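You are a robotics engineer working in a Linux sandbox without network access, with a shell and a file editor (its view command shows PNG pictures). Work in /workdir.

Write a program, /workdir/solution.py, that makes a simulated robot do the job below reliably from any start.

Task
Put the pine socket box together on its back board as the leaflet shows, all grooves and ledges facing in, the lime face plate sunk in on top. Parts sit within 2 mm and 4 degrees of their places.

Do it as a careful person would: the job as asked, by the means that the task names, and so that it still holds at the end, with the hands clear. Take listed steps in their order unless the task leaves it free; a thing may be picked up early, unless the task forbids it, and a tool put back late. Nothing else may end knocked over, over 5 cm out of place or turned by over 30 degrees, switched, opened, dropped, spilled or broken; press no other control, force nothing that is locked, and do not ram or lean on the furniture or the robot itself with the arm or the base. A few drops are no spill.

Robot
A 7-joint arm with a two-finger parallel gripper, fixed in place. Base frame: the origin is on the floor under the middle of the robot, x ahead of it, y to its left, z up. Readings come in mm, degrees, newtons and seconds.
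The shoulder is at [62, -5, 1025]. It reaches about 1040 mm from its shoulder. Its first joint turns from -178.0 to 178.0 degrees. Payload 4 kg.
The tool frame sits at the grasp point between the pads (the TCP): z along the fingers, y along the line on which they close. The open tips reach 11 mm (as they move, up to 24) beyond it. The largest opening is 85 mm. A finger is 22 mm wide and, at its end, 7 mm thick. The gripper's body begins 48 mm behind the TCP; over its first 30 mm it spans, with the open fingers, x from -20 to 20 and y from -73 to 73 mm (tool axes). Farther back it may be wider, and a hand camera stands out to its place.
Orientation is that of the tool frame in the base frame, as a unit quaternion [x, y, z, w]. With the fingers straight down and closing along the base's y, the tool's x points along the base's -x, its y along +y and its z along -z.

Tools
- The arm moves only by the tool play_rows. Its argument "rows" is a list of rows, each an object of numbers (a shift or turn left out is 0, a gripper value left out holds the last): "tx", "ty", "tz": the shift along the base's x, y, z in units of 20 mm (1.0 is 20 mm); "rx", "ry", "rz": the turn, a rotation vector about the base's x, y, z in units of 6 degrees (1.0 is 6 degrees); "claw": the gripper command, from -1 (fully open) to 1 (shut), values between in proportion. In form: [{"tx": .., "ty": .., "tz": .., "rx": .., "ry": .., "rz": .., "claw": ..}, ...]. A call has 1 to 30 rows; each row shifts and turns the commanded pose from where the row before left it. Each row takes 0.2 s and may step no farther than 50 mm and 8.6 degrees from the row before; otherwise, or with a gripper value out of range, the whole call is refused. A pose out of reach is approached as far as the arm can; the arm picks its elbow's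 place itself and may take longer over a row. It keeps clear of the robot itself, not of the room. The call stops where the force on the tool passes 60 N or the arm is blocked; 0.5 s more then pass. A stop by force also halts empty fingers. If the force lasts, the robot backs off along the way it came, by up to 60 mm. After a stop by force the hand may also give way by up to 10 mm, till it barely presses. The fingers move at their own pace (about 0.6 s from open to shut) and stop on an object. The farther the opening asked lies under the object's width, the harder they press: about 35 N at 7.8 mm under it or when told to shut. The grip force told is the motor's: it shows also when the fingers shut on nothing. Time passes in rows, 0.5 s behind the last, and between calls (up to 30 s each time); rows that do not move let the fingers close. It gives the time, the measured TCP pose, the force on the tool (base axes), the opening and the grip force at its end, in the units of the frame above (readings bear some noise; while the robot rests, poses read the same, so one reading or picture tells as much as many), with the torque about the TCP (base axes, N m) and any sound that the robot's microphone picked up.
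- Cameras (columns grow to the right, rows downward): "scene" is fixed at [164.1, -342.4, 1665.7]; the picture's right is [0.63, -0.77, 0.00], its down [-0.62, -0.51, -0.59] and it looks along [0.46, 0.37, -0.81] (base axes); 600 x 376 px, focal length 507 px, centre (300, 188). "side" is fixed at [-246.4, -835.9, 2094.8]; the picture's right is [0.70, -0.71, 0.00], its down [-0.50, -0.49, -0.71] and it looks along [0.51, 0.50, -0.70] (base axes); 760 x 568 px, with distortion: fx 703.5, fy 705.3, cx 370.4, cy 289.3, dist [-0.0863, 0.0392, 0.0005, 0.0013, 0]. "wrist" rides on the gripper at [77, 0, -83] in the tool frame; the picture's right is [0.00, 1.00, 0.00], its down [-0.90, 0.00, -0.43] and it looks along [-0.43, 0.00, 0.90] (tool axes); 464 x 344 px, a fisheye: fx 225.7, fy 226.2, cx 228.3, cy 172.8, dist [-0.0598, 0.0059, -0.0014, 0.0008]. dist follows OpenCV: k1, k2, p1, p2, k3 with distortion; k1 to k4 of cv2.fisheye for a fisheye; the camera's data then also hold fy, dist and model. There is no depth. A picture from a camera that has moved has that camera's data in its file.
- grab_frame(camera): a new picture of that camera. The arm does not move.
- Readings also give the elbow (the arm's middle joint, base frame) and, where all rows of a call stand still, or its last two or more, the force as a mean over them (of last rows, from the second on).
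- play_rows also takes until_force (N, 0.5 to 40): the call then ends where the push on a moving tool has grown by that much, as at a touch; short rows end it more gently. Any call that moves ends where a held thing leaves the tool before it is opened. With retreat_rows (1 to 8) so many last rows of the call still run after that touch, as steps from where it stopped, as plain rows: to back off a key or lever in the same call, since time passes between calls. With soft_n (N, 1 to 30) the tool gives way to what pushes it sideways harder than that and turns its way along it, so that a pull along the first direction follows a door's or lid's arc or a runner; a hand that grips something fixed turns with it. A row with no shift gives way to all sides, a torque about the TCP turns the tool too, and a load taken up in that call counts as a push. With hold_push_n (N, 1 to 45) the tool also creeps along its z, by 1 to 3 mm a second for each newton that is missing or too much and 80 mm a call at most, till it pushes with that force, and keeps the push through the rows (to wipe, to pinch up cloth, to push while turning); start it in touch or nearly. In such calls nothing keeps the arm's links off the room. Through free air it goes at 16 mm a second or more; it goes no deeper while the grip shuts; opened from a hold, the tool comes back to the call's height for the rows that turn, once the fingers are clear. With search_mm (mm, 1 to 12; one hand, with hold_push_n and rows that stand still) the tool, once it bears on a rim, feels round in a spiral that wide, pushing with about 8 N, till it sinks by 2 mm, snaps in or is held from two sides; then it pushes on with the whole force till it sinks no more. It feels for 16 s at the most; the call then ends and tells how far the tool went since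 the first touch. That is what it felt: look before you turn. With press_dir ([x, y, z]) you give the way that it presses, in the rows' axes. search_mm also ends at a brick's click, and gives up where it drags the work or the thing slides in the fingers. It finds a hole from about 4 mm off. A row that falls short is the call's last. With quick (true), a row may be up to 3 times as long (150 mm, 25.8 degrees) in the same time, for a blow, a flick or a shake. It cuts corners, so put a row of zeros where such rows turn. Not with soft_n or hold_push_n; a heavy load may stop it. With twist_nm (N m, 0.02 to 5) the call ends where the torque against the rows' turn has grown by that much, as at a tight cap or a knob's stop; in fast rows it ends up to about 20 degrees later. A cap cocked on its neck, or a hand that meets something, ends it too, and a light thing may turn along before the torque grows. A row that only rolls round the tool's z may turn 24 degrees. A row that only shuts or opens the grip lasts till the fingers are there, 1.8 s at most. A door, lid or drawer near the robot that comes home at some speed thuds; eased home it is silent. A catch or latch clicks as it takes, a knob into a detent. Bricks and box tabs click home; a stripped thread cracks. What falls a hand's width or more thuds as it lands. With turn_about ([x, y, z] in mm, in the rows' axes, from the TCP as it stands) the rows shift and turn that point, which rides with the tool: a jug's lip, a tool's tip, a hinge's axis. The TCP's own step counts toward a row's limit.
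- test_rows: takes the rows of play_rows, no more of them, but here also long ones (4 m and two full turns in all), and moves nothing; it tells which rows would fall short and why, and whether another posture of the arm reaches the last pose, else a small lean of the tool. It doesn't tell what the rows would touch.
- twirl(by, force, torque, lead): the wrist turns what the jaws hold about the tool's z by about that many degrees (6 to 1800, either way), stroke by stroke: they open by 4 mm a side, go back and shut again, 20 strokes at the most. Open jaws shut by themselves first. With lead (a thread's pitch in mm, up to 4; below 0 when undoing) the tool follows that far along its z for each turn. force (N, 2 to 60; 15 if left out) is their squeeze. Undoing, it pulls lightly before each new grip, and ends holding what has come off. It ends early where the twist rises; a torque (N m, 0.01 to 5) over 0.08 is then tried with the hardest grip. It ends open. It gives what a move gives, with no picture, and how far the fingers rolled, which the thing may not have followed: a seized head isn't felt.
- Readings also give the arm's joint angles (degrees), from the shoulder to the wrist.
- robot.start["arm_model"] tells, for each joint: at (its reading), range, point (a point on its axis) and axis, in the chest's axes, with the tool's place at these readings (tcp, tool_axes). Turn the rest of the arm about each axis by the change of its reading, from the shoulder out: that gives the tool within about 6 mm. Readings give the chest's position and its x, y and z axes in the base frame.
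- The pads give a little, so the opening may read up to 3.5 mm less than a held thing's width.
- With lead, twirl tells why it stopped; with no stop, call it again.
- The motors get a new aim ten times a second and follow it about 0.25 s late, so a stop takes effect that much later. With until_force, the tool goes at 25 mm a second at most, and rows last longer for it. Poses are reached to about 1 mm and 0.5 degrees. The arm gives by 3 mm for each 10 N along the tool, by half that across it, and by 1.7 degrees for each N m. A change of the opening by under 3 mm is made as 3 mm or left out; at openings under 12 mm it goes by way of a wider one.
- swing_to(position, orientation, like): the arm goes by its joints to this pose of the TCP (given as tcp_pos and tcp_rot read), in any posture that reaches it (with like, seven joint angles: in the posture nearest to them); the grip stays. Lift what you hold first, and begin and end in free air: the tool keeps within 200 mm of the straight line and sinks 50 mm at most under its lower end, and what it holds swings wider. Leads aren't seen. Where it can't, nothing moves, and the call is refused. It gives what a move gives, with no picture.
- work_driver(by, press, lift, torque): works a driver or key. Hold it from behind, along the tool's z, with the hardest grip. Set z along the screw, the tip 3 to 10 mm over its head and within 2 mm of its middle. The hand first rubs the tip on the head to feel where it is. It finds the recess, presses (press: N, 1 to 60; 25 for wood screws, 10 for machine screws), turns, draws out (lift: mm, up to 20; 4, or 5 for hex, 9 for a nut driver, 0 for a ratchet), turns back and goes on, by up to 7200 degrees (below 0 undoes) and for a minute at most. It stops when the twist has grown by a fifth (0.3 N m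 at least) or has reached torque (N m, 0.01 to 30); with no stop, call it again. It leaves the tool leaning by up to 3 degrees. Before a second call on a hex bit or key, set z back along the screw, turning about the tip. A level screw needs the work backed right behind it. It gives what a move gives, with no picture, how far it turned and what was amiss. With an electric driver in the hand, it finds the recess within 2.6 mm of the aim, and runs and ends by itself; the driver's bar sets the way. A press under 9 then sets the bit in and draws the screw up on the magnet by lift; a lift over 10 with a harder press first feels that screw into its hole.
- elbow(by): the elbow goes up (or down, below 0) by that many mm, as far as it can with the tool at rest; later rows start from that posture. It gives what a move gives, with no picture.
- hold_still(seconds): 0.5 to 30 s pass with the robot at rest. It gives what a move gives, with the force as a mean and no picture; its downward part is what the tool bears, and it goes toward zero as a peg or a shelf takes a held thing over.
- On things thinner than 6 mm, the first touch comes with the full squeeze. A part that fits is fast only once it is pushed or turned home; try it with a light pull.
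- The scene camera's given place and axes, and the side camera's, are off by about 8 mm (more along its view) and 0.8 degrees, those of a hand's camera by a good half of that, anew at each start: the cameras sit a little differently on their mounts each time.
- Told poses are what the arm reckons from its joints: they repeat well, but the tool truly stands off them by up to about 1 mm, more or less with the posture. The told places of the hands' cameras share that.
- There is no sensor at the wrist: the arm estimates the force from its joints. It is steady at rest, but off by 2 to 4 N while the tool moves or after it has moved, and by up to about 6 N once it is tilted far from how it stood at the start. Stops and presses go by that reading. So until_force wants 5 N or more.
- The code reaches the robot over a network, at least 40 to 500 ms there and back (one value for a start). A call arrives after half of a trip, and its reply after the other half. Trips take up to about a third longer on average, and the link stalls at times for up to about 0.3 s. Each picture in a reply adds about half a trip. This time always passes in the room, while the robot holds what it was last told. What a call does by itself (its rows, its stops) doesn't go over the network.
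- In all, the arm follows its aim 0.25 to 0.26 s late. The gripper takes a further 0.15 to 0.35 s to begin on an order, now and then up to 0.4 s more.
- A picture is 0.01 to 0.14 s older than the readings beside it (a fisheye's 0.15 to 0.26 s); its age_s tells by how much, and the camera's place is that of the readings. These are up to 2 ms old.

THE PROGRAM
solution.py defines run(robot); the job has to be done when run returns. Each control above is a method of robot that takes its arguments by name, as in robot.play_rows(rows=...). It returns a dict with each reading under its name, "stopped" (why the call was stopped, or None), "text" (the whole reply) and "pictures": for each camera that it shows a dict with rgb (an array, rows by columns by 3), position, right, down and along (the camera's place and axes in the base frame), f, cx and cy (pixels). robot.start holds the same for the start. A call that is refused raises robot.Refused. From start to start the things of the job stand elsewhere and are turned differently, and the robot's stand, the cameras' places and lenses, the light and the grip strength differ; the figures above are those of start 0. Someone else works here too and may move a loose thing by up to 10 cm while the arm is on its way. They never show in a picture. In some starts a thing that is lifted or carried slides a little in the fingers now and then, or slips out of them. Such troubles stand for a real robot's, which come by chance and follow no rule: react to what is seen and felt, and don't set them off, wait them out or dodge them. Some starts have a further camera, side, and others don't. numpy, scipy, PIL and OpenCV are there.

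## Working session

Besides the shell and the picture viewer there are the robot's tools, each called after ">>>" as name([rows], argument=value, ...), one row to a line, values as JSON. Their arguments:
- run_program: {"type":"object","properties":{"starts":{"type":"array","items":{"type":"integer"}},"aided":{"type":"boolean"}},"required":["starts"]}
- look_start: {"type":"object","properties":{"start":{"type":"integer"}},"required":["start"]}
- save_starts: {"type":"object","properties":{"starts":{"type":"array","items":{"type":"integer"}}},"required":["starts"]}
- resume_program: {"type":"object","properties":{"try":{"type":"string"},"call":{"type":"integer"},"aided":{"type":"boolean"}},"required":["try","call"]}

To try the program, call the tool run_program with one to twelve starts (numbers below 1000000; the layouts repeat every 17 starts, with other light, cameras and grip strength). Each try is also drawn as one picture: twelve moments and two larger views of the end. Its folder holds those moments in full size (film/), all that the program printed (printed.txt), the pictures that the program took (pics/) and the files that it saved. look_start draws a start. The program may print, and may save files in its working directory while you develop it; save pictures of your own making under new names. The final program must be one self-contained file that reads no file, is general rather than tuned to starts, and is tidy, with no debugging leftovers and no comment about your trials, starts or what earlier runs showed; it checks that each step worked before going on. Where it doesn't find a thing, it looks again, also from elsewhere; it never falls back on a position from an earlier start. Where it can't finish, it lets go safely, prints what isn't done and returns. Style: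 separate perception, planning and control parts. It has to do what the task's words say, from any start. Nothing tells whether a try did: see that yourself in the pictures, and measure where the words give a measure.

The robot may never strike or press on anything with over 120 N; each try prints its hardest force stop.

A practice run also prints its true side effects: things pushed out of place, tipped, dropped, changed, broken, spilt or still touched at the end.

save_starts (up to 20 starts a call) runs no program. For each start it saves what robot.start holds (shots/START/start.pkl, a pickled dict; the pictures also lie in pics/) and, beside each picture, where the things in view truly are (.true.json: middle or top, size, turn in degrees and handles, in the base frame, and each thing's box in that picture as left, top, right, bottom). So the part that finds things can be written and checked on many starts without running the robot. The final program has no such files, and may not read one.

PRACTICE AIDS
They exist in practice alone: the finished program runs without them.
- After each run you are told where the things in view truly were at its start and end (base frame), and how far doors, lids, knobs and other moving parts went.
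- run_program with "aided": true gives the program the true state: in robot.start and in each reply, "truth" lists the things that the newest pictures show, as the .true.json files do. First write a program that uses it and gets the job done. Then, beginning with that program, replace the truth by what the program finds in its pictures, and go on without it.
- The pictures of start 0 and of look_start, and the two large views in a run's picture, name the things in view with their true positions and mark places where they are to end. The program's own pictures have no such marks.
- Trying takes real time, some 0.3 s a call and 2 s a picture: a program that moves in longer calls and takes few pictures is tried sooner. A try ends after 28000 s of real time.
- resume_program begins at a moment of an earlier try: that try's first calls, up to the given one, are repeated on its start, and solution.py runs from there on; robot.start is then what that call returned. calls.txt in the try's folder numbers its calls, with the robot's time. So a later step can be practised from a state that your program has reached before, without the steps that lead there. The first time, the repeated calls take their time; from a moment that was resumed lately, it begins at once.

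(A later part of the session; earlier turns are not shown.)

```bash
cd /workdir; cat src/a_geometry.py src/b_fit.py
```

```text
"""Put the pine socket box together: dowels, long sides, end pieces, face plate.

Lengths are in mm, angles in degrees, forces in N. Poses are 4 x 4 matrices.
The file has four parts: geometry, perception, planning and control.
"""
import itertools
from contextlib import suppress
from dataclasses import dataclass, field
from functools import cached_property

import cv2
import numpy as np
from numpy.linalg import inv, norm
from scipy import ndimage
from scipy.optimize import linear_sum_assignment
from scipy.spatial.transform import Rotation

# ======================================================================
# Geometry: poses, and the shapes of the kit and of the hand
# ======================================================================

UP = np.array([0.0, 0.0, 1.0])


def pose(x=0.0, y=0.0, z=0.0, yaw=0.0, pitch=0.0, roll=0.0):
    T = np.eye(4)
    T[:3, :3] = Rotation.from_euler("ZYX", [yaw, pitch, roll], degrees=True).as_matrix()
    T[:3, 3] = x, y, z
    return T


def twist(v):
    """The pose of a shift v[:3] and a rotation vector v[3:]."""
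    T = np.eye(4)
    T[:3, :3] = cv2.Rodrigues(np.radians(np.array(v[3:6], float)))[0]
    T[:3, 3] = v[:3]
    return T


def untwist(T):
    return np.r_[T[:3, 3], Rotation.from_matrix(T[:3, :3]).as_rotvec(degrees=True)]


def between(a, b, share):
    """The pose that share of the way from a to b."""
    return a @ twist(share * untwist(inv(a) @ b))


def apply(T, points):
    return np.asarray(points, float) @ T[:3, :3].T + T[:3, 3]


def shifted(T, x=0.0, y=0.0, z=0.0):
    """T moved along the base axes."""
    return pose(x, y, z) @ T


def at_height(T, z):
    return shifted(T, z=z - T[2, 3])


def yaw_of(T):
    return np.degrees(np.arctan2(-T[0, 1], T[1, 1]))


def tilt_of(T):
    return np.degrees(np.arccos(np.clip(abs(T[2, 2]), 0, 1)))


def wrap(angle):
    return (angle + 180) % 360 - 180


def unit(v):
    return v / np.maximum(norm(v, axis=-1, keepdims=True), 1e-9)


def tool_down(x, y, z, yaw):
    """Fingers straight down; at yaw 0 the hand camera is on the -x side."""
    return pose(x, y, z, yaw) @ pose(pitch=180)


# The six ways up of a box, and the half turns that leave a box where it is.
FACES = [pose(), pose(roll=90), pose(pitch=90), pose(roll=-90), pose(pitch=-90), pose(roll=180)]
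HALF_TURNS = [pose(), pose(yaw=180), pose(pitch=180), pose(roll=180)]


def face_of(T, tolerance=0.5):
    """Which way up a thing lies, or None if it leans."""
    face = max(FACES, key=lambda option: option[2, :3] @ T[2, :3])
    return face if face[2, :3] @ T[2, :3] > np.cos(np.radians(tolerance)) else None


def levelled(T):
    """The pose turned, about its origin, by the least that makes it lie on one of its faces."""
    up = T[:3, :3] @ face_of(T, 90)[2, :3]
    return T @ twist(np.r_[0, 0, 0, unit(np.cross(up, UP)) @ T[:3, :3] * np.degrees(np.arccos(min(up[2], 1)))])


def nearest_alike(T, other):
    """Of the half turns of a box at T, the one that is turned least from the other pose."""
    return min((T @ turn for turn in HALF_TURNS), key=lambda option: norm(untwist(inv(other) @ option)[3:]))


def turned(boxes, T):
    """Boxes (x0, x1, y0, y1, z0, z1) moved by a pose that turns by right angles only."""
    ends = np.stack([apply(T, boxes[:, 0::2]), apply(T, boxes[:, 1::2])], -1)
    return np.sort(ends, -1).reshape(-1, 6)


def grown(boxes, margin):
    return np.asarray(boxes, float) + np.tile([-margin, margin], 3)


class Solids:
    """Oriented boxes, made from pairs of (boxes, pose)."""

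    def __init__(self, pairs):
        self.centres = np.vstack([apply(T, (b[:, 0::2] + b[:, 1::2]) / 2) for b, T in pairs])
        self.halves = np.vstack([(b[:, 1::2] - b[:, 0::2]) / 2 for b, _ in pairs])
        self.axes = np.vstack([np.tile(T[:3, :3].T, (len(b), 1, 1)) for b, T in pairs])

    @property
    def tops(self):
        return self.centres[:, 2] + (abs(self.axes[:, :, 2]) * self.halves).sum(1)

    def gaps_to(self, other):
        """The gap to each box of the other set, by separating axes; it is negative where they overlap."""
        i, j = np.indices((len(self.centres), len(other.centres))).reshape(2, -1)
        mine, theirs = self.axes[i], other.axes[j]
        crossed = np.cross(mine[:, :, None], theirs[:, None]).reshape(-1, 9, 3)
        crossed = np.where(norm(crossed, axis=2, keepdims=True) > 1e-3, unit(crossed), mine[:, :1])
        axes = np.concatenate([mine, theirs, crossed], 1)
        apart = abs(axes @ (other.centres[j] - self.centres[i])[..., None])
        for frame, half in ((mine, self.halves[i]), (theirs, other.halves[j])):
            apart = apart - abs(axes @ frame.transpose(0, 2, 1)) @ half[..., None]
        return apart.max(1).reshape(len(self.centres), -1).min(0)

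    def gap_to(self, other):
        return float(self.gaps_to(other).min())


def crossings(boxes, origins, rays):
    """How far along each ray it enters and leaves each of some boxes (x0, x1, y0, y1, z0, z1)."""
    rays = np.where(np.abs(rays) < 1e-8, 1e-8, rays)[:, None]
    low, high = ((boxes[:, side::2] - origins[:, None]) / rays for side in (0, 1))
    return np.minimum(low, high).max(2), np.maximum(low, high).min(2)


def hidden_by(boxes, eye, points):
    """Which points a set of boxes hides from the eye."""
    enter, leave = crossings(boxes, points, unit(eye - points))
    return (np.minimum(leave, norm(eye - points, axis=1)[:, None]) > np.maximum(enter, 0.3) + 1e-6).any(1)


def along_segments(segments, step):
    """Evenly spread points on segments, with their directions."""
    points, directions = [], []
    for a, b in segments:
        a, b = np.array(a, float), np.array(b, float)
        length = norm(b - a)
        count = max(1, int((length - 2) / step))
        for t in (np.arange(count) + 0.5) / count:
            points.append(a + unit(b - a) * (1 + t * (length - 2)))
            directions.append(unit(b - a))
    return np.array(points), np.array(directions)


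def circle(x, y, z, radius, count):
    angle = np.arange(count) * 2 * np.pi / count
    spokes = np.c_[np.cos(angle), np.sin(angle), np.zeros(count)]
    return np.array([x, y, z]) + radius * spokes, np.cross(UP, spokes)


class Shape:
    """A rigid thing: boxes that fill it, and points along its visible edges."""

    def __init__(self, name, boxes, points, directions):
        self.name = name
        self.boxes = np.array(boxes, float)
        self.points, self.directions = points, directions
        self.low, self.high = self.boxes[:, 0::2].min(0), self.boxes[:, 1::2].max(0)
        self.size = self.high - self.low
        self.middle = (self.low + self.high) / 2
        self.corners = np.array(list(itertools.product(*zip(self.low, self.high))))
        self.hull = np.column_stack([self.low, self.high]).reshape(1, 6)

    @cached_property
    def filling(self):
        """Points spread through the inside."""
        counts = np.clip(self.size // 5, 2, 24).astype(int)
        ticks = [low + (np.arange(n) + 0.5) / n * size for low, size, n in zip(self.low, self.size, counts)]
        points = np.array(list(itertools.product(*ticks)))[:, None]
        return points[np.all((points >= self.boxes[:, 0::2]) & (points <= self.boxes[:, 1::2]), 2).any(1), 0]

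    @cached_property
    def ribs(self):
        """The twelve edges of the hull: points along each, and the numbers of the two faces that meet in it."""
        points, faces = [], []
        for a, b in itertools.combinations(self.corners, 2):
            if np.count_nonzero(a != b) == 1:
                points.append(np.linspace(0.88 * a + 0.12 * b, 0.12 * a + 0.88 * b, 4))
                faces.append([axis + 3 * (a[axis] == self.high[axis]) for axis in np.flatnonzero(a == b)])
        return np.array(points), np.array(faces)

    def resting(self, face, z):
        """The pose face, raised or lowered till the shape touches a top at height z."""
        return shifted(face, z=z - apply(face, self.corners)[:, 2].min())

    def outline(self, eye):
        seen = ~hidden_by(self.boxes, eye, self.points)
        return self.points[seen], self.directions[seen]


class Peg(Shape):
    """A round pin with chamfered ends; its outline depends on the viewpoint."""

    def __init__(self, name, radius, length, chamfer):
        super().__init__(name, [[-radius, radius, -radius, radius, -length / 2, length / 2]], None, None)
        self.boxes = self.boxes * [0.68, 0.68, 0.68, 0.68, 1, 1]
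        self.radius, self.half, self.chamfer = radius, length / 2, chamfer

    def outline(self, eye):
        toward = unit(eye * [1, 1, 0])
        flank = np.cross(UP, toward) * self.radius
        reach = UP * (self.half - self.chamfer)
        pieces = [along_segments([(s * flank - reach, s * flank + reach) for s in (1, -1)], 1.5)]
        for end in (1, -1):
            points, directions = circle(0, 0, end * (self.half - self.chamfer / 2),
                                        self.radius - self.chamfer / 2, 20)
            keep = (points @ toward > 0) | (end * eye[2] > self.half)
            pieces.append((points[keep], directions[keep]))
        return tuple(np.concatenate(p) for p in zip(*pieces))


class Group(Shape):
    """Several shapes, as (shape, pose) at right angles to each other, taken as one rigid thing."""

    def __init__(self, name, members):
        super().__init__(name, np.vstack([turned(shape.boxes, T) for shape, T in members]), None, None)
        self.members = members

    def outline(self, eye):
        pieces = [(shape.outline(apply(inv(T), eye)), T) for shape, T in self.members]
        points = np.vstack([apply(T, p) for (p, _), T in pieces])
        directions = np.vstack([d @ T[:3, :3].T for (_, d), T in pieces])
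        seen = ~hidden_by(self.boxes, eye, points)
        return points[seen], directions[seen]


def carved(name, size, cuts=(), step=3.0, marks=()):
    """A block about its middle, less some box-shaped cuts; marks are further edges on it."""
    whole = np.outer(size, [-0.5, 0.5]).ravel()
    limits = np.array([whole, *cuts], float)
    grid = [np.unique(limits[:, 2 * a:2 * a + 2]) for a in range(3)]
    centres = np.stack(np.meshgrid(*[(g[1:] + g[:-1]) / 2 for g in grid], indexing="ij"), -1)
    solid = np.ones(centres.shape[:3], bool)
    for cut in limits[1:]:
        solid &= ~np.all((centres > cut[0::2]) & (centres < cut[1::2]), -1)
    boxes = [np.concatenate([grid[a][cell[a]:cell[a] + 2] for a in range(3)]) for cell in np.argwhere(solid)]
    segments = []
    for a, b, c in ((0, 1, 2), (1, 0, 2), (2, 0, 1)):
        cells = np.pad(solid, 1).astype(int).transpose(a, b, c)[1:-1]
        around = cells[:, 1:, 1:] + cells[:, :-1, 1:] + cells[:, 1:, :-1] + cells[:, :-1, :-1]
        for i, j, k in np.argwhere(around % 2 == 1):
            segment = np.zeros((2, 3))
            segment[:, a], segment[:, b], segment[:, c] = grid[a][i:i + 2], grid[b][j], grid[c][k]
            segments.append(segment)
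    return Shape(name, boxes, *(np.concatenate(p) for p in zip(along_segments(segments, step), *marks)))


HOLES = [(x, y) for y in (33.0, -33.0) for x in (60.0, -60.0)]


def back_board():
    """The board's top face with its four holes; the origin lies in that face."""
    rim = [(110, 40, 0), (-110, 40, 0), (-110, -40, 0), (110, -40, 0)]
    pieces = [along_segments(zip(rim, rim[1:] + rim[:1]), 3.0)]
    pieces += [circle(x, y, 0, 2.9, 10) for x, y in HOLES]
    return Shape("back board", [[-110, 110, -40, 40, -12, 0]], *(np.concatenate(p) for p in zip(*pieces)))


# Each part is long along its x; grooves and ledges face its -y.
BOARD = back_board()
DOWEL = Peg("dowel", 3.0, 30.0, 0.8)
SIDE = carved("long side", (220, 14, 40), [[85.5, 98.5, -7, -2, -20, 20], [-98.5, -85.5, -7, -2, -20, 20],
                                            [-85.5, 85.5, -7, -3, 17, 20]],
              marks=[circle(x, 0, -20, 3.2, 10) for x in (60, -60)])
END = carved("end piece", (61, 12, 40), [[-30.5, 30.5, -6, -2, 17, 20]], step=2.0)
PLATE = carved("face plate", (179, 59, 4), [[x - 19, x + 19, -19, 19, -2, 2] for x in (-60, 0, 60)])
BLOCK = carved("dowel block", (160, 36, 12), marks=[circle(x, 0, 6, 3.3, 10) for x in (-60, -20, 20, 60)])
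JIG = Group("jig", [(carved("base", (252, 112, 3)), pose(z=-13.5))]
            + [(carved("stop", size, marks=[circle(0, 0, 4.75, 3, 10)]), pose(s * x, s * y, -7.25))
               for size, x, y in (((80, 14, 9.5), 0, 48), ((14, 60, 9.5), 118, 0)) for s in (1, -1)])
PLATE_REST = carved("plate rest", (70, 68, 12), [[-25, 25, -34, -5, -6, 6], [-25, 25, 5, 34, -6, 6],
                                                 [-25, 25, -5, 5, 0, 6]])
LEAFLET = carved("leaflet", (420, 2, 282), step=8.0)
BOARD_HEIGHT = 15.0
LEAFLET_LEAN = 20.0
HAND_CAMERA = np.array([77.0, 0.0, -83.0])


def tip_reach(gap):
    """How far the fingertips reach beyond the TCP at this opening."""
    return 24.3 - 13.0 * (gap / 85.0) ** 2.6


def hand_boxes(gap):
    """Boxes, in the tool frame, that hold the fingers, the gripper, its camera and the wrist."""
    half, tip, links = gap / 2, tip_reach(gap), 64 + 0.11 * gap
    boxes = [[-20, 20, -48, 48, -78, -48], [-14, 14, -links, links, -95, -48], [-48, 48, -48, 48, -360, -72],
             [20, 102, -25, 25, -125, -62]]
    for width, inner, outer, low in ((11, half, half + 7.5, tip), (14, half + 2, half + 17, tip - 15),
                                     (20, half, half + 17, tip - 37), (14, half, min(half + 34, links), tip - 42),
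                                     (14, half, min(half + 45, links), tip - 56)):
        boxes += [[-width, width, inner, outer, -48, low], [-width, width, -outer, -inner, -48, low]]
    return np.array(boxes, float)


def finger_shadow(gap):
    """Boxes, in the tool frame, that cover the hand in its camera's picture."""
    half, tip = gap / 2, tip_reach(gap)
    boxes = [[-45, 26, -90, 90, -150, -44]]
    for width, inner, outer, low in ((12, half - 0.5, half + 9, tip + 1), (16, half + 2, half + 24, tip - 14),
                                     (22, half + 1, half + 60, tip - 40)):
        boxes += [[-width, width, inner, outer, -60, low], [-width, width, -outer, -inner, -60, low]]
    return np.array(boxes, float)


# ======================================================================
# Perception: pictures, and fitting shapes to their edges
# ======================================================================

class HandEye:
    """Relates the hand camera's told pose to the tool.

    told pose = offset * tool * mount, and true pose = tool * mount * correction.
    """

    def __init__(self):
        self.pairs = []
        self.offset, self.mount, self.correction = np.eye(4), np.eye(4), np.eye(4)

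    def solve(self):
        """Offset and mount from the recorded pairs of tool pose and told camera pose."""
        tools, cameras = (np.array(side) for side in zip(*self.pairs))
        design = np.vstack([np.c_[np.eye(3)[:, :2], T[:3, :3]] for T in tools] + [0.05 * np.eye(5)[:2]])
        values = np.linalg.lstsq(design, np.r_[(cameras - tools)[:, :3, 3].ravel(), 0, 0], rcond=None)[0]
        self.offset, self.mount = pose(*values[:2]), pose(*values[2:])
        self.mount[:3, :3] = Rotation.from_matrix((inv(tools) @ cameras)[:, :3, :3]).mean().as_matrix()


class View:
    """A picture from the hand camera, with its fisheye lens and its told pose."""

    def __init__(self, data, hand_eye, gap):
        self.hand_eye, self.gap = hand_eye, gap
        self.image = np.asarray(data["rgb"], np.float32)
        self.told = pose(*data["position"])
        axes = np.column_stack([data["right"], data["down"], data["along"]])
        self.told[:3, :3] = Rotation.from_matrix(axes).as_matrix()
        self.focal = np.array([data["f"], data.get("fy", data["f"])])
        self.centre = np.array([data["cx"], data["cy"]])
        self.dist = np.r_[data.get("dist", ()), np.zeros(4)]

    @cached_property
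    def classes(self):
        return colour_classes(self.image)

    @property
    def uncorrected(self):
        return inv(self.hand_eye.offset) @ self.told

    @property
    def camera(self):
        return self.uncorrected @ self.hand_eye.correction

    @property
    def tool(self):
        return self.uncorrected @ inv(self.hand_eye.mount)

    def project(self, points):
        """Pixels of points given in the camera's frame."""
        k, radius = self.dist, np.hypot(points[..., 0], points[..., 1]) + 1e-9
        angle = np.arctan2(radius, points[..., 2])
        a2 = angle * angle
        scale = angle * (1 + a2 * (k[0] + a2 * (k[1] + a2 * (k[2] + a2 * k[3])))) / radius
        return points[..., :2] * scale[..., None] * self.focal + self.centre

    def pixels(self, points):
        return self.project(apply(inv(self.camera), points))

    def rays(self, pixels):
        """The directions, in the base frame, in which some pixels look."""
        xy, angles = (pixels - self.centre) / self.focal, np.linspace(0, 1.5, 300)
        radii = (self.project(np.c_[np.sin(angles), 0 * angles, np.cos(angles)]) - self.centre) / self.focal
        angle = np.interp(norm(xy, axis=1), radii[:, 0], angles)[:, None]
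        return np.hstack([unit(xy) * np.sin(angle), np.cos(angle)]) @ self.camera[:3, :3].T

    def inside(self, pixels, margin=3):
        height, width = self.image.shape[:2]
        return (np.all((pixels > margin) & (pixels < [width - 1 - margin, height - 1 - margin]), -1)
                & (norm(pixels - self.centre, axis=-1) < 0.49 * width - margin))

    def unblocked(self, points, others=()):
        """Which points neither the hand nor the other things (shape, pose) hide."""
        eye = self.camera[:3, 3]
        blockers = [(finger_shadow(self.gap), self.tool)]
        blockers += [(grown(shape.boxes, 0.2), T) for shape, T in others]
        free = np.ones(len(points), bool)
        for boxes, T in blockers:
            free &= ~hidden_by(boxes, apply(inv(T), eye), apply(inv(T), points))
        return free


def sample(image, pixels, interpolation=cv2.INTER_LINEAR):
    pixels = pixels.astype(np.float32)
    return cv2.remap(image, pixels[..., 0], pixels[..., 1], interpolation)


class EdgeProbes:
    """Colour gradients across a shape's edges where one view should show them."""

    STEP = 0.25

    def __init__(self, view, shape, T, others, reach):
        self.view = view
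        to_camera = inv(view.camera) @ T
        points, directions = shape.outline(inv(to_camera)[:3, 3])
        pixels = view.project(apply(to_camera, points))
        tangents = view.project(apply(to_camera, points + directions)) - pixels
        keep = view.inside(pixels, 4) & (norm(tangents, axis=1) > 0.15) & view.unblocked(apply(T, points), others)
        self.points, self.pixels, tangents = points[keep], pixels[keep], unit(tangents[keep])
        self.normals = tangents[:, ::-1] * [1, -1]
        self.offsets = np.arange(-reach - 1, reach + 1.01, self.STEP)
        self.strength = np.zeros((len(self.points), len(self.offsets)))
        if keep.any():
            lines = self.pixels[:, None] + self.offsets[None, :, None] * self.normals[:, None]
            colours = sum(sample(view.image, lines + k * tangents[:, None], cv2.INTER_CUBIC) for k in (-1, 0, 1)) / 3
            slope = ndimage.gaussian_filter1d(colours, 2, axis=1, order=1, mode="nearest") / self.STEP
            self.strength = norm(slope, axis=2) * view.inside(lines, 2)

    def moved(self, to_camera):
        """How far each edge point moves along its normal at another camera-from-part pose."""
        return ((self.view.project(apply(to_camera, self.points)) - self.pixels) * self.normals).sum(1)

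    def nearest(self, reach):
        """Offset and strength of the likeliest edge on each probe."""
        g, rows = self.strength, np.arange(len(self.points))
        peak = np.zeros(g.shape, bool)
        peak[:, 3:-3] = (g[:, 3:-3] > g[:, 2:-4]) & (g[:, 3:-3] >= g[:, 4:-2])
        merit = peak * np.sqrt(g) * np.exp(-0.5 * (self.offsets / (0.8 * reach)) ** 2)
        best = np.clip(merit.argmax(1), 1, len(self.offsets) - 2)
        before, top, after = g[rows, best - 1], g[rows, best], g[rows, best + 1]
        fine = np.clip(0.5 * (before - after) / np.minimum(before - 2 * top + after, -1e-6), -1, 1)
        return self.offsets[best] + self.STEP * fine, top * (merit[rows, best] > 0)


@dataclass
class Fit:
    pose: np.ndarray
    support: float  # share of the expected edge points that the pictures show
    count: int      # number of expected edge points


EDGE_FLOOR = 4.0


def adjust(probe, to_camera, sigma, reaches):
    """Robust Gauss-Newton on edge distances.

    probe(x, reach) makes the probes at the values x; to_camera(x, view) is the part's pose in that camera.
    sigma is how far each value may be from zero.
    """
    x = np.zeros(len(sigma))
    for reach in reaches:
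        rows, misses, strengths = [], [], []
        for probes in probe(x, reach):
            offset, strength = probes.nearest(reach)
            steps = x + 0.01 * np.eye(len(x))
            rows.append(np.column_stack([probes.moved(to_camera(s, probes.view)) / 0.01 for s in steps]))
            misses.append(offset)
            strengths.append(strength)
        J, miss, strength = np.vstack(rows), np.concatenate(misses), np.concatenate(strengths)
        trust = np.minimum(strength / 20, 1) * (strength > EDGE_FLOOR) / 0.6 ** 2
        step = np.zeros(len(x))
        for _ in range(6):
            weight = trust / (1 + ((miss - J @ step) / max(0.35, reach / 4)) ** 2)
            normal = J.T @ (J * weight[:, None]) + np.diag(1 / np.square(sigma))
            step = np.linalg.solve(normal, J.T @ (weight * miss) - x / np.square(sigma))
        x = x + step
    agree = np.exp(-0.5 * ((miss - J @ step) / 0.7) ** 2) * np.clip(strength / EDGE_FLOOR - 0.5, 0, 1)
    return x, (float(agree.mean()) if len(agree) else 0.0), len(agree)


def search_pose(shape, T, views, span, others=()):
    """The best match on a grid of poses within +-span (a twist in the part's frame) round T."""
    axes = np.flatnonzero(span)
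    for shrink in (1.0, 0.3):
        moves = []
        for view in views:
            probes = EdgeProbes(view, shape, T, others, 0)
            moves.append(np.column_stack([probes.moved(inv(view.camera) @ T @ twist(0.01 * np.eye(6)[a])) / 0.01
                                          for a in axes]))
        if not sum(map(len, moves)):
            break
        extent = np.percentile(np.abs(np.vstack(moves)), 90, axis=0) * np.array(span)[axes] * shrink
        counts = np.clip(np.ceil(extent / 1.2), 1, 4 if len(axes) > 3 else 9).astype(int)
        grid = np.array(list(itertools.product(*[np.linspace(-1, 1, 2 * n + 1) for n in counts])))
        trials = grid * np.array(span)[axes] * shrink
        score = -0.03 * sum(map(len, moves)) * np.square(grid).mean(1)
        width = 1 + 2 * int(max(extent / counts) / 2 / EdgeProbes.STEP)
        for view, J in zip(views, moves):
            reach = int(min(extent.sum(), 45)) + 2
            probes = EdgeProbes(view, shape, T, others, reach)
            merit = ndimage.maximum_filter1d(probes.strength / (probes.strength + 15), width, axis=1)
            index = np.rint((trials @ J.T - probes.offsets[0]) / EdgeProbes.STEP).astype(int)
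            score += merit[np.arange(len(J)), np.clip(index, 0, len(probes.offsets) - 1)].sum(1)
        best = np.zeros(6)
        best[axes] = trials[score.argmax()]
        T = T @ twist(best)
    return T


def fit_pose(shape, T, views, sigma, others=(), span=None):
    """Fit a shape to the views, starting at T; sigma and span are twists in the part's frame."""
    start = T if span is None else search_pose(shape, T, views, span, others)
    x, support, count = adjust(
        lambda x, reach: [EdgeProbes(v, shape, start @ twist(x), others, reach) for v in views],
        lambda x, view: inv(view.camera) @ start @ twist(x), np.array(sigma, float), (3, 2, 1.5, 1.5))
    return Fit(start @ twist(x), support, count)


def calibrate(hand_eye, board, views, height_known):
    """Refine the hand camera's mount and the board's pose together from views at several turns of the hand.

    The board is first fitted in each view alone; how these fits differ gives a first value of the camera's shift.
    """
    hand_eye.solve()
    sigma = np.array([20, 20, 0.02 if height_known else 20, 0.02, 0.02, 5, 5, 5, 3, 0.8, 0.8, 0.8])
    fits = [fit_pose(BOARD, board, [view], (6, 6, 6, 1, 1, 2), span=(16, 16, 8, 0, 0, 2)) for view in views]
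    weights = np.repeat([fit.support ** 6 for fit in fits], 3)
    design = np.vstack([np.c_[np.eye(3), -view.camera[:3, :3]] for view in views]) * weights[:, None]
    seen = np.concatenate([(fit.pose - board)[:3, 3] for fit in fits]) * weights
    shifts = np.linalg.solve(design.T @ design + np.diag(1 / np.square(sigma[[0, 1, 2, 6, 7, 8]])), design.T @ seen)
    board = shifted(board, *shifts[:3]) @ pose(yaw=np.median([yaw_of(inv(board) @ fit.pose) for fit in fits]))
    before = hand_eye.correction @ pose(*shifts[3:])

    def probe(x, reach):
        hand_eye.correction = before @ twist(x[6:])
        return [EdgeProbes(v, BOARD, board @ twist(x[:6]), (), reach) for v in views]

    x, support, count = adjust(
        probe, lambda x, view: inv(view.uncorrected @ before @ twist(x[6:])) @ board @ twist(x[:6]),
        sigma, (6, 4, 3, 2, 2, 1.5, 1.5))
    hand_eye.correction = before @ twist(x[6:])
    return Fit(board @ twist(x[:6]), support, count)
```

```bash
cd /workdir; cat src/c_find.py src/c_hunt.py
```

```text
# ======================================================================
# Perception: finding things on the table by colour and outline
# ======================================================================

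GREEN, TAN, RED, LIME, WHITE, ANY = range(6)
WORKSPACE = (150, -900), (1150, 900)


def ramp(value, zero, one):
    return np.clip((value - zero) / (one - zero), 0, 1)


def colour_classes(image):
    """How much each pixel looks like the table, pale wood, red wood, the face plate and paper.

    The table's green serves as the white balance.
    """
    logs = np.log(image + 5)
    red, blue = logs[..., 0] - logs[..., 1], logs[..., 2] - logs[..., 1]
    table = (red < -0.14) & (blue < -0.03) & (blue > -0.42) & (image[..., 1] > 30)
    level = 100.0
    if table.mean() > 0.02:
        red, blue = red - np.median(red[table]) - 0.26, blue - np.median(blue[table]) - 0.14
        level = np.median(image[..., 1][table])
    green = ramp(red, -0.07, -0.15) * ramp(blue, 0.0, -0.05) * ramp(blue, -0.55, -0.4)
    return np.dstack([
        green,
        ramp(red, -0.02, 0.08) * ramp(red, 0.42, 0.32) * ramp(blue, -0.08, -0.16),
        ramp(red, 0.24, 0.36),
        ramp(blue, -0.4, -0.6) * ramp(red, 0.1, 0.0),
        ramp(abs(red), 0.16, 0.1) * ramp(abs(blue + 0.04), 0.16, 0.1) * ramp(image[..., 1] / level, 1.3, 1.6),
        1 - green,
    ]).astype(np.float32)


class Overview:
    """Bird's-eye maps of the colour classes, made from several views."""

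    def __init__(self, views, low, high, cell=2.0, others=()):
        self.views, self.cell, self.others = views, cell, others
        self.grid = np.dstack(np.meshgrid(*(np.arange(a, b, cell) for a, b in zip(low, high))))

    def layer(self, z):
        """On a level plane: the mean classes, the most green that any view shows, and the number of views."""
        points = np.dstack([self.grid, np.full(self.grid.shape[:2], z)])
        coarse = points[1::3, 1::3]
        total, green, count = 0.0, 0.0, 0
        for view in self.views:
            pixels = view.pixels(points)
            free = view.unblocked(coarse.reshape(-1, 3), self.others).reshape(coarse.shape[:2])
            free = cv2.resize(free.astype(np.uint8), points.shape[1::-1], interpolation=cv2.INTER_NEAREST)
            seen = view.inside(pixels) & (free > 0)
            classes = sample(view.classes, pixels) * seen[..., None]
            total, green, count = total + classes, np.maximum(green, classes[..., GREEN]), count + seen
        return total / np.maximum(count, 1)[..., None], green, count

    def matches(self, heights, colour, inside, around, yaws):
        """Yields (score, pose), best first, where a stencil has the colour inside it and bare table around it.

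        inside and around are masks at 1 mm a pixel, about their middle. The thing fills all the given heights.
        """
        classes, greens, counts = zip(*(self.layer(z) for z in heights))
        seen = (np.min(counts, 0) > 0).astype(np.float32)
        filled = np.prod([0.7 * c[..., colour] + 0.3 * c[..., ANY] for c in classes], 0) ** (2 / len(heights))
        bare = 0.2 + 0.8 * np.max(greens, 0)
        side = 2 * int(norm(inside.shape) / self.cell / 2) + 1
        best, best_yaw = np.zeros(bare.shape), np.zeros(bare.shape)
        for yaw in yaws:
            turn = cv2.getRotationMatrix2D(tuple((np.array(inside.shape[::-1]) - 1) / 2), -yaw, 1 / self.cell)
            turn[:, 2] += (side - np.array(inside.shape[::-1])) / 2
            score = 1.0
            for layer, mask in ((filled, inside), (bare, around)):
                kernel = cv2.warpAffine(cv2.blur(mask.astype(np.float32), (2, 2)), turn, (side, side))
                total, share = (cv2.filter2D(values.astype(np.float32), -1, kernel / kernel.sum(),
                                             borderType=cv2.BORDER_CONSTANT) for values in (layer * seen, seen))
                score = score * total / np.maximum(0.9 * share + 0.1, 0.6)
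            best_yaw[score > best] = yaw
            best = np.maximum(best, score)
        while best.max() > 0.15:
            cell = np.unravel_index(best.argmax(), best.shape)
            T = pose(*self.grid[cell], heights[0], best_yaw[cell])
            yield best[cell], T
            local = (self.grid - self.grid[cell]) @ T[:2, :2]
            best[np.all(abs(local) < np.array(inside.shape[::-1]) / 2, 2)] = 0


def stencil(boxes, margin):
    """Masks of the boxes' footprint and of a band that runs round it at the margin."""
    half = np.ceil(np.abs(boxes).max(0)[[1, 3]] + margin + 6)
    x, y = np.meshgrid(*(np.arange(-h, h + 1) for h in half))
    inside = np.any([(x >= b[0]) & (x <= b[1]) & (y >= b[2]) & (y <= b[3]) for b in boxes], 0)
    distance = ndimage.distance_transform_edt(~inside)
    return inside, (distance > margin) & (distance <= margin + 5)


def table_height(views):
    """The height at which the views agree best on where the green top is."""
    overview = Overview(views, *WORKSPACE, 8.0)

    def agreement(z):
        classes, _, seen = overview.layer(z)
        green = classes[..., GREEN] * (seen > 1)
        return np.square(green).sum() / (green.sum() + 1)

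    rough = max(np.arange(600.0, 881.0, 20.0), key=agreement)
    return max(rough + np.arange(-15.0, 16.0, 5.0), key=agreement)


def find_table(views, z):
    """The green top as (shape, pose), or None; its x runs away from the robot."""
    overview = Overview(views, *WORKSPACE, 4.0)
    green = ndimage.binary_opening(overview.layer(z)[0][..., GREEN] > 0.3, iterations=3)
    labels, count = ndimage.label(ndimage.binary_dilation(green, iterations=9))
    if not count:
        return None
    cells = overview.grid[green & (labels == 1 + np.bincount(labels.ravel())[1:].argmax())]
    middle, _, yaw = cv2.minAreaRect(cells.astype(np.float32))
    T = pose(*middle, z, (yaw + 45) % 90 - 45)
    x, y = abs((cells - middle) @ T[:2, :2]).max(0)
    return Shape("table", [[-x, x, -y, y, -60, 0]], None, None), T


def find_board(overview, z):
    """The pose of the board in its jig, on a table of about that height, or None."""
    for score, T in itertools.islice(overview.matches([z], ANY, *stencil(JIG.boxes, 3), range(0, 180, 2)), 1):
        T = search_pose(BOARD, shifted(T, z=5), overview.views, (8, 8, 14, 0, 0, 2))
        if score > 0.6:
            return fit_pose(BOARD, T, overview.views, (5, 5, 8, 0.05, 0.05, 3)).pose
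    return None


def find_leaflet(overview, z):
    """The poses of the leaflet's face and of its back, from the foot of the white face; none if there is none."""
    x, y = np.meshgrid(np.arange(-230, 231), np.arange(-20, 21))
    paper = (abs(x) < 208) & (y > 2) & (y < 14)
    table = (abs(x) < 225) & (y < -4) & (y > -14) | (abs(x) > 216) & (abs(y) < 10)
    for score, foot in itertools.islice(overview.matches([z], WHITE, paper, table, range(0, 360, 2)), 1):
        if score > 0.5:
            half = pose(z=LEAFLET.high[2])
            face = fit_pose(LEAFLET, foot @ pose(roll=-LEAFLET_LEAN) @ half, overview.views,
                            (5, 3, 0.3, 0.02, 0.02, 0.02), span=(8, 0, 0, 0, 0, 0)).pose
            return [face, face @ half @ pose(roll=2 * LEAFLET_LEAN) @ inv(half)]
    return []


def clearest(views, shape, T, others, count):
    """The views that show most of a thing, and from nearest."""
    points = apply(T, shape.filling)

    def worth(view):
        share = (view.inside(view.pixels(points)) & view.unblocked(points, others)).mean()
        return share / norm(view.camera[:3, 3] - T[:3, 3])

    return sorted(views, key=worth, reverse=True)[:count]


def likeness(kind, fit, views, others):
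    """From 0 to 1: how well the outline and the colour in the views bear out a thing of this kind."""
    points, shares = apply(fit.pose, kind.shape.filling), []
    for view in views:
        pixels = view.pixels(points)
        seen = view.inside(pixels) & view.unblocked(points, others)
        shares.append(sample(view.classes, pixels[None])[0, seen, kind.colour])
    shares = np.concatenate(shares)
    if len(shares) < 0.25 * len(points) or fit.count < 12:
        return 0.0
    return fit.support * min(1.0, shares.mean() / 0.7)


def fit_lying(kind, T, views, others, span=5.0):
    """Fit a thing near T. If it lies level, it can only shift sideways and turn about the vertical."""
    turn = np.degrees(span / max(kind.shape.high))
    if face_of(T) is None:
        return fit_pose(kind.shape, T, views, (3, 3, 3, 3, 3, 3), others, span=(span, span, span, 0, 0, 0))
    upward = np.round(abs(T[2, :3]))
    fit = fit_pose(kind.shape, T, views, np.r_[np.where(upward, 0.3, 4), np.where(upward, 5, 0.02)], others,
                   np.r_[span * (1 - upward), turn * upward])
    return Fit(at_height(fit.pose, T[2, 3]), fit.support, fit.count)


def best_fit(kind, T, views, others, turns=(), span=5.0):
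    """(likeness, pose) of a thing near T, which may also be shifted along its length or turned by one of turns."""
    def trial(start, reach):
        fit = fit_lying(kind, start, views, others, reach)
        return likeness(kind, fit, views, others), fit.pose

    best = trial(T, span)
    shifts = [pose(x) for x in (-24, -12, 12, 24)] if kind.shape is SIDE and abs(T[2, 0]) < 0.7 else []
    for moves, reach, lead in ((turns, 2.0, 0.0), (shifts, 6.5, 0.02), (turns if shifts else (), 2.0, 0.0)):
        rival = max((trial(best[1] @ move, reach) for move in moves), key=lambda match: match[0], default=best)
        best = rival if rival[0] > best[0] + lead else best
    return best


def find_things(kind, rest, views, region, others, count, turns=()):
    """(likeness, pose) of things of a kind, best first, apart from each other and from the other things.

    rest is the pose in which such a thing would lie over the origin.
    """
    boxes = turned(kind.shape.boxes, rest)
    top, bottom = boxes[:, 5].max(), boxes[:, 4].min()
    overview = Overview(views, *region, others=others)
    yaws = np.arange(0, 180, np.clip(200 / boxes[:, :4].max(), 2, 10))
    proposals = overview.matches([top - 1, (top + 3 * bottom) / 4], kind.colour, *stencil(boxes, 2.5), yaws)
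    found = []
    for _, T in itertools.islice(proposals, count + 2):
        T = at_height(T, 0) @ rest
        found.append(best_fit(kind, T, clearest(views, kind.shape, T, others, 4), others, turns, 7.0))
    taken, kept = [(shape.hull, T) for shape, T in others if shape not in (PLATE_REST, JIG)], []
    for score, T in sorted(found, key=lambda match: -match[0]):
        if Solids([(kind.shape.hull, T)]).gap_to(Solids(taken)) > -3:
            taken.append((kind.shape.hull, T))
            kept.append((score, T))
    return kept


# ======================================================================
# Perception: finding a thing that has fallen, however it lies
# ======================================================================

def edge_layers(image, faint, clear):
    """How clearly each pixel lies on an edge, in one layer for each of eight directions."""
    slope = (cv2.Sobel(image, -1, 1, 0) + 1j * cv2.Sobel(image, -1, 0, 1)) / 8
    doubled = np.square(slope).sum(2, keepdims=True)
    aligned = (-doubled * np.exp(-0.25j * np.pi * np.arange(8))).real / (abs(doubled) + 1e-6)
    return ramp(aligned, 0.3, 0.85) * ramp(np.sqrt(abs(doubled)), faint, clear)


class Novelty:
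    """The edges in a view that border on one colour and that the known things don't account for.

    Its maps have half the picture's resolution.
    """

    def __init__(self, view, colour, others):
        self.view, self.eye = view, view.camera[:3, 3]
        rows, columns = np.array(view.image.shape[:2]) // 2
        pixels = 2 * np.indices((columns, rows)).T.reshape(-1, 2) + 0.5
        rays, depths = view.rays(pixels), []
        for boxes, T in [(shape.boxes, T) for shape, T in others] + [(finger_shadow(view.gap), view.tool)]:
            enter, leave = crossings(boxes, apply(inv(T), self.eye)[None], rays @ T[:3, :3])
            depths.append(np.where((enter > 0) & (leave > enter), enter, 900).min(1))
        self.depth = (np.min(depths, 0) * view.inside(pixels)).reshape(rows, columns)
        busy = np.array([shape is LEAFLET for shape, _ in others] + [True])[np.argmin(depths, 0)]
        plain = ndimage.binary_erosion(~busy.reshape(rows, columns) & (self.depth % 900 > 0), iterations=2)

        known = edge_layers(np.dstack(np.gradient(self.depth)), 0.1, 0.3)
        for shape, T in others:
            probes = EdgeProbes(view, shape, T, others, 0) if shape.name != "table" else None
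            if probes is not None:
                column, row = (probes.pixels / 2 + 0.25).astype(int).T
                marks = np.zeros(known.shape, bool)
                marks[row, column, self.layer(probes.normals[:, ::-1] * [1, -1])] = True
                known = np.maximum(known, ndimage.maximum_filter(marks, 3, mode="wrap"))
        self.open = (1 - known) * plain[..., None]
        self.colour = cv2.resize(view.classes[..., colour], (columns, rows), interpolation=cv2.INTER_AREA)
        edges = edge_layers(cv2.GaussianBlur(view.image, (0, 0), 0.7), 6, 22)[:2 * rows, :2 * columns]
        self.edges = (edges.reshape(rows, 2, columns, 2, -1).mean((1, 3)) * self.open
                      * ndimage.maximum_filter(self.colour, 5)[..., None]).astype(np.float32)

    @staticmethod
    def layer(run):
        return np.rint(np.arctan2(run[..., 1], run[..., 0]) * 8 / np.pi).astype(int) % 8

    def spread(self, radius):
        """The edge maps, with each edge reaching about that many cells to its sides."""
        wide = ndimage.maximum_filter(self.edges, (2 * radius + 1, 2 * radius + 1, 1))
        return ndimage.gaussian_filter(wide, (0.6 * radius, 0.6 * radius, 0))

    def cells(self, points):
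        """Row and column of some points, and whether nothing known hides them."""
        cell = np.clip(self.view.pixels(points) / 2 + 0.25, 0, np.array(self.depth.shape[::-1]) - 1).astype(int)
        row, column = cell[..., 1], cell[..., 0]
        return row, column, norm(points - self.eye, axis=-1) < self.depth[row, column] + 3

    def tally(self, shape, poses, edges):
        """For each pose, sums over the hull's silhouette and over the inside: borne out, in sight, and in all."""
        def placed(points):
            return np.einsum("nij,...j->n...i", poses[:, :3, :3], points) + poses[:, :3, 3].reshape(
                -1, *[1] * (points.ndim - 1), 3)

        ribs, faces = shape.ribs
        eye = np.einsum("nji,nj->ni", poses[:, :3, :3], self.eye - poses[:, :3, 3])
        facing = np.hstack([eye < shape.low, eye > shape.high])
        points = placed(ribs)
        run = np.diff(self.view.pixels(points[:, :, ::3]), axis=2)
        weight = (facing[:, faces[:, 0]] ^ facing[:, faces[:, 1]])[..., None] * norm(run, axis=3) ** 0.7 * np.ones(4)
        row, column, free = self.cells(points)
        shown, telling = (layers[row, column, self.layer(run)] * free for layers in (edges, self.open))
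        rim = [(weight * value).sum((1, 2)) for value in (shown, np.maximum(shown, telling), 1)]
        row, column, free = self.cells(placed(shape.filling[np.linspace(0, len(shape.filling) - 1, 14).astype(int)]))
        return np.array([rim, [(self.colour[row, column] * free).sum(1), free.sum(1), np.full(len(poses), 14)]])


class Hunt:
    """A random search, from coarse to fine, for the pose of a thing among the novel edges of some views."""

    def __init__(self, kind, views, others):
        self.shape, self.random = kind.shape, np.random.default_rng(0)
        self.novelties = [Novelty(view, kind.colour, others) for view in views]

    def scores(self, poses, radius):
        maps, found = [novelty.spread(radius) for novelty in self.novelties], []
        for batch in np.array_split(poses, len(poses) // 2000 + 1):
            sums = sum(novelty.tally(self.shape, batch, edges) for novelty, edges in zip(self.novelties, maps))
            rim, inside = sums[:, 0] / (0.7 * sums[:, 1] + 0.3 * sums[:, 2])
            found.append((rim + 0.05) * inside)
        return np.concatenate(found)

    def scatter(self, point, radius, count):
        """Random poses over the table round a point, mostly where all views have novel edges; half of them level."""
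        places = point + self.random.uniform([-radius, -radius, 1], [radius, radius, 80], (300000, 3))
        interest, witnesses = 0.0, 0.0
        for novelty in self.novelties:
            row, column, free = novelty.cells(places)
            near = ndimage.maximum_filter(novelty.edges.max(2), int(np.median(self.shape.size) * 0.7) + 1)
            interest, witnesses = interest + np.log(near[row, column] + 0.02) * free, witnesses + free
        chance = np.exp(4 * (interest - 0.5) / (witnesses + 0.5)) * (witnesses > 0) + 1e-12
        tilts = self.random.normal(size=(count, 3)) * [22, 22, 0] * self.random.choice([0, 0, 0.3, 1], (count, 1))
        turns = (Rotation.from_rotvec(self.random.uniform(0, 180, (count, 1)) * UP, degrees=True)
                 * Rotation.from_rotvec(tilts, degrees=True))
        poses = np.array(FACES[:3])[self.random.integers(3, size=count)]
        poses[:, :3, :3] = turns.as_matrix() @ poses[:, :3, :3]
        poses[:, :3, 3] = self.random.choice(places, count, p=chance / chance.sum())
        return poses[poses[:, 2, 3] - abs(poses[:, 2, :3]) @ self.shape.high > point[2] - 8]

    def climb(self, poses, radius, keep):
        """The best of some poses, each improved by a few rounds of random steps."""
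        poses = poses[np.argsort(-self.scores(poses, radius))[:keep]]
        levers = np.sqrt(self.shape.high @ self.shape.high - self.shape.high ** 2)
        for _ in range(4):
            moves = self.random.normal(size=(len(poses), 12, 6)) * (0.8 * radius + 0.8)
            moves *= self.random.choice([0, 0.5, 1.5], moves.shape)
            moves[:, 0] = 0
            steps = np.tile(np.eye(4), (moves.size // 6, 1, 1))
            steps[:, :3, :3] = Rotation.from_rotvec(moves.reshape(-1, 6)[:, 3:] / levers).as_matrix()
            steps[:, :3, 3] = moves.reshape(-1, 6)[:, :3]
            trials = poses[:, None] @ steps.reshape(-1, 12, 4, 4)
            scores = self.scores(trials.reshape(-1, 4, 4), radius).reshape(-1, 12)
            poses = trials[np.arange(len(poses)), scores.argmax(1)]
        return poses[np.argsort(-scores.max(1))]

    def proposals(self, point, radius, count):
        """Some different poses round a point on the table that the views suggest, best first."""
        poses, kept = self.scatter(point, radius, 30000), []
        for blur, keep in ((4, 200), (2, 80), (1, 40), (0, 30)):
            poses = self.climb(poses, blur, keep)
        for T in poses:
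            if all(abs(apply(nearest_alike(T, other) - other, self.shape.corners)).max() > 8 for other in kept):
                kept.append(T)
        return kept[:count]


def at_rest(shape, T, supports):
    """A fitted pose put right by what it can stand on; None if it hangs in the air or is sunk in something."""
    if isinstance(shape, Peg):
        axis = T[:3, 2] * np.copysign(1, T[2, 2])
        T = pose(*T[:3, 3], np.degrees(np.arctan2(axis[1], axis[0])), np.degrees(np.arccos(min(axis[2], 1))))
    if abs(apply(levelled(T) - T, shape.corners)).max() < 1.8:
        level = levelled(T)
        bottom = apply(level, shape.corners)[:, 2].min()
        tops = supports.tops[Solids([(shape.hull, level)]).gaps_to(supports) < 2.5]
        T = next((shape.resting(level, top) for top in sorted(tops, key=lambda top: abs(top - bottom))
                  if abs(top - bottom) < 2.5), T)
    return T if abs(Solids([(shape.boxes, T)]).gap_to(supports)) < 3.5 else None


def find_fallen(kind, views, others, point, radius, sockets):
    """(merit, pose) of the best match for a thing anywhere round a point on the table.

    sockets are the poses in which it could have sunk into other things.
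    """
    hunt, supports = Hunt(kind, views, others), Solids([(shape.boxes, T) for shape, T in others])
    matches = []
    for T in hunt.proposals(point, radius, 5):
        fits = [fit_pose(kind.shape, T @ turn, views, (3, 3, 3, 6, 6, 6), others, span=(3, 3, 3, 0, 0, 0))
                for turn in (HALF_TURNS if kind.handed else HALF_TURNS[:1])]
        fit = max(fits, key=lambda option: option.support)
        matches.append((fit, at_rest(kind.shape, fit.pose, supports), 0.0))
    for T in sockets:
        fit = fit_pose(kind.shape, shifted(T, z=kind.entry / 2), views, (1, 1, 2, 3, 3, 1), others,
                       span=(0, 0, kind.entry / 2 + 1, 0, 0, 0))
        matches.append((fit, fit.pose, 0.05))
    return max((((likeness(kind, fit, views, others) + lead) * min(1, hunt.scores(T[None], 1)[0] / 0.3), T)
                for fit, T, lead in matches if T is not None), key=lambda match: match[0], default=(0.0, None))
```

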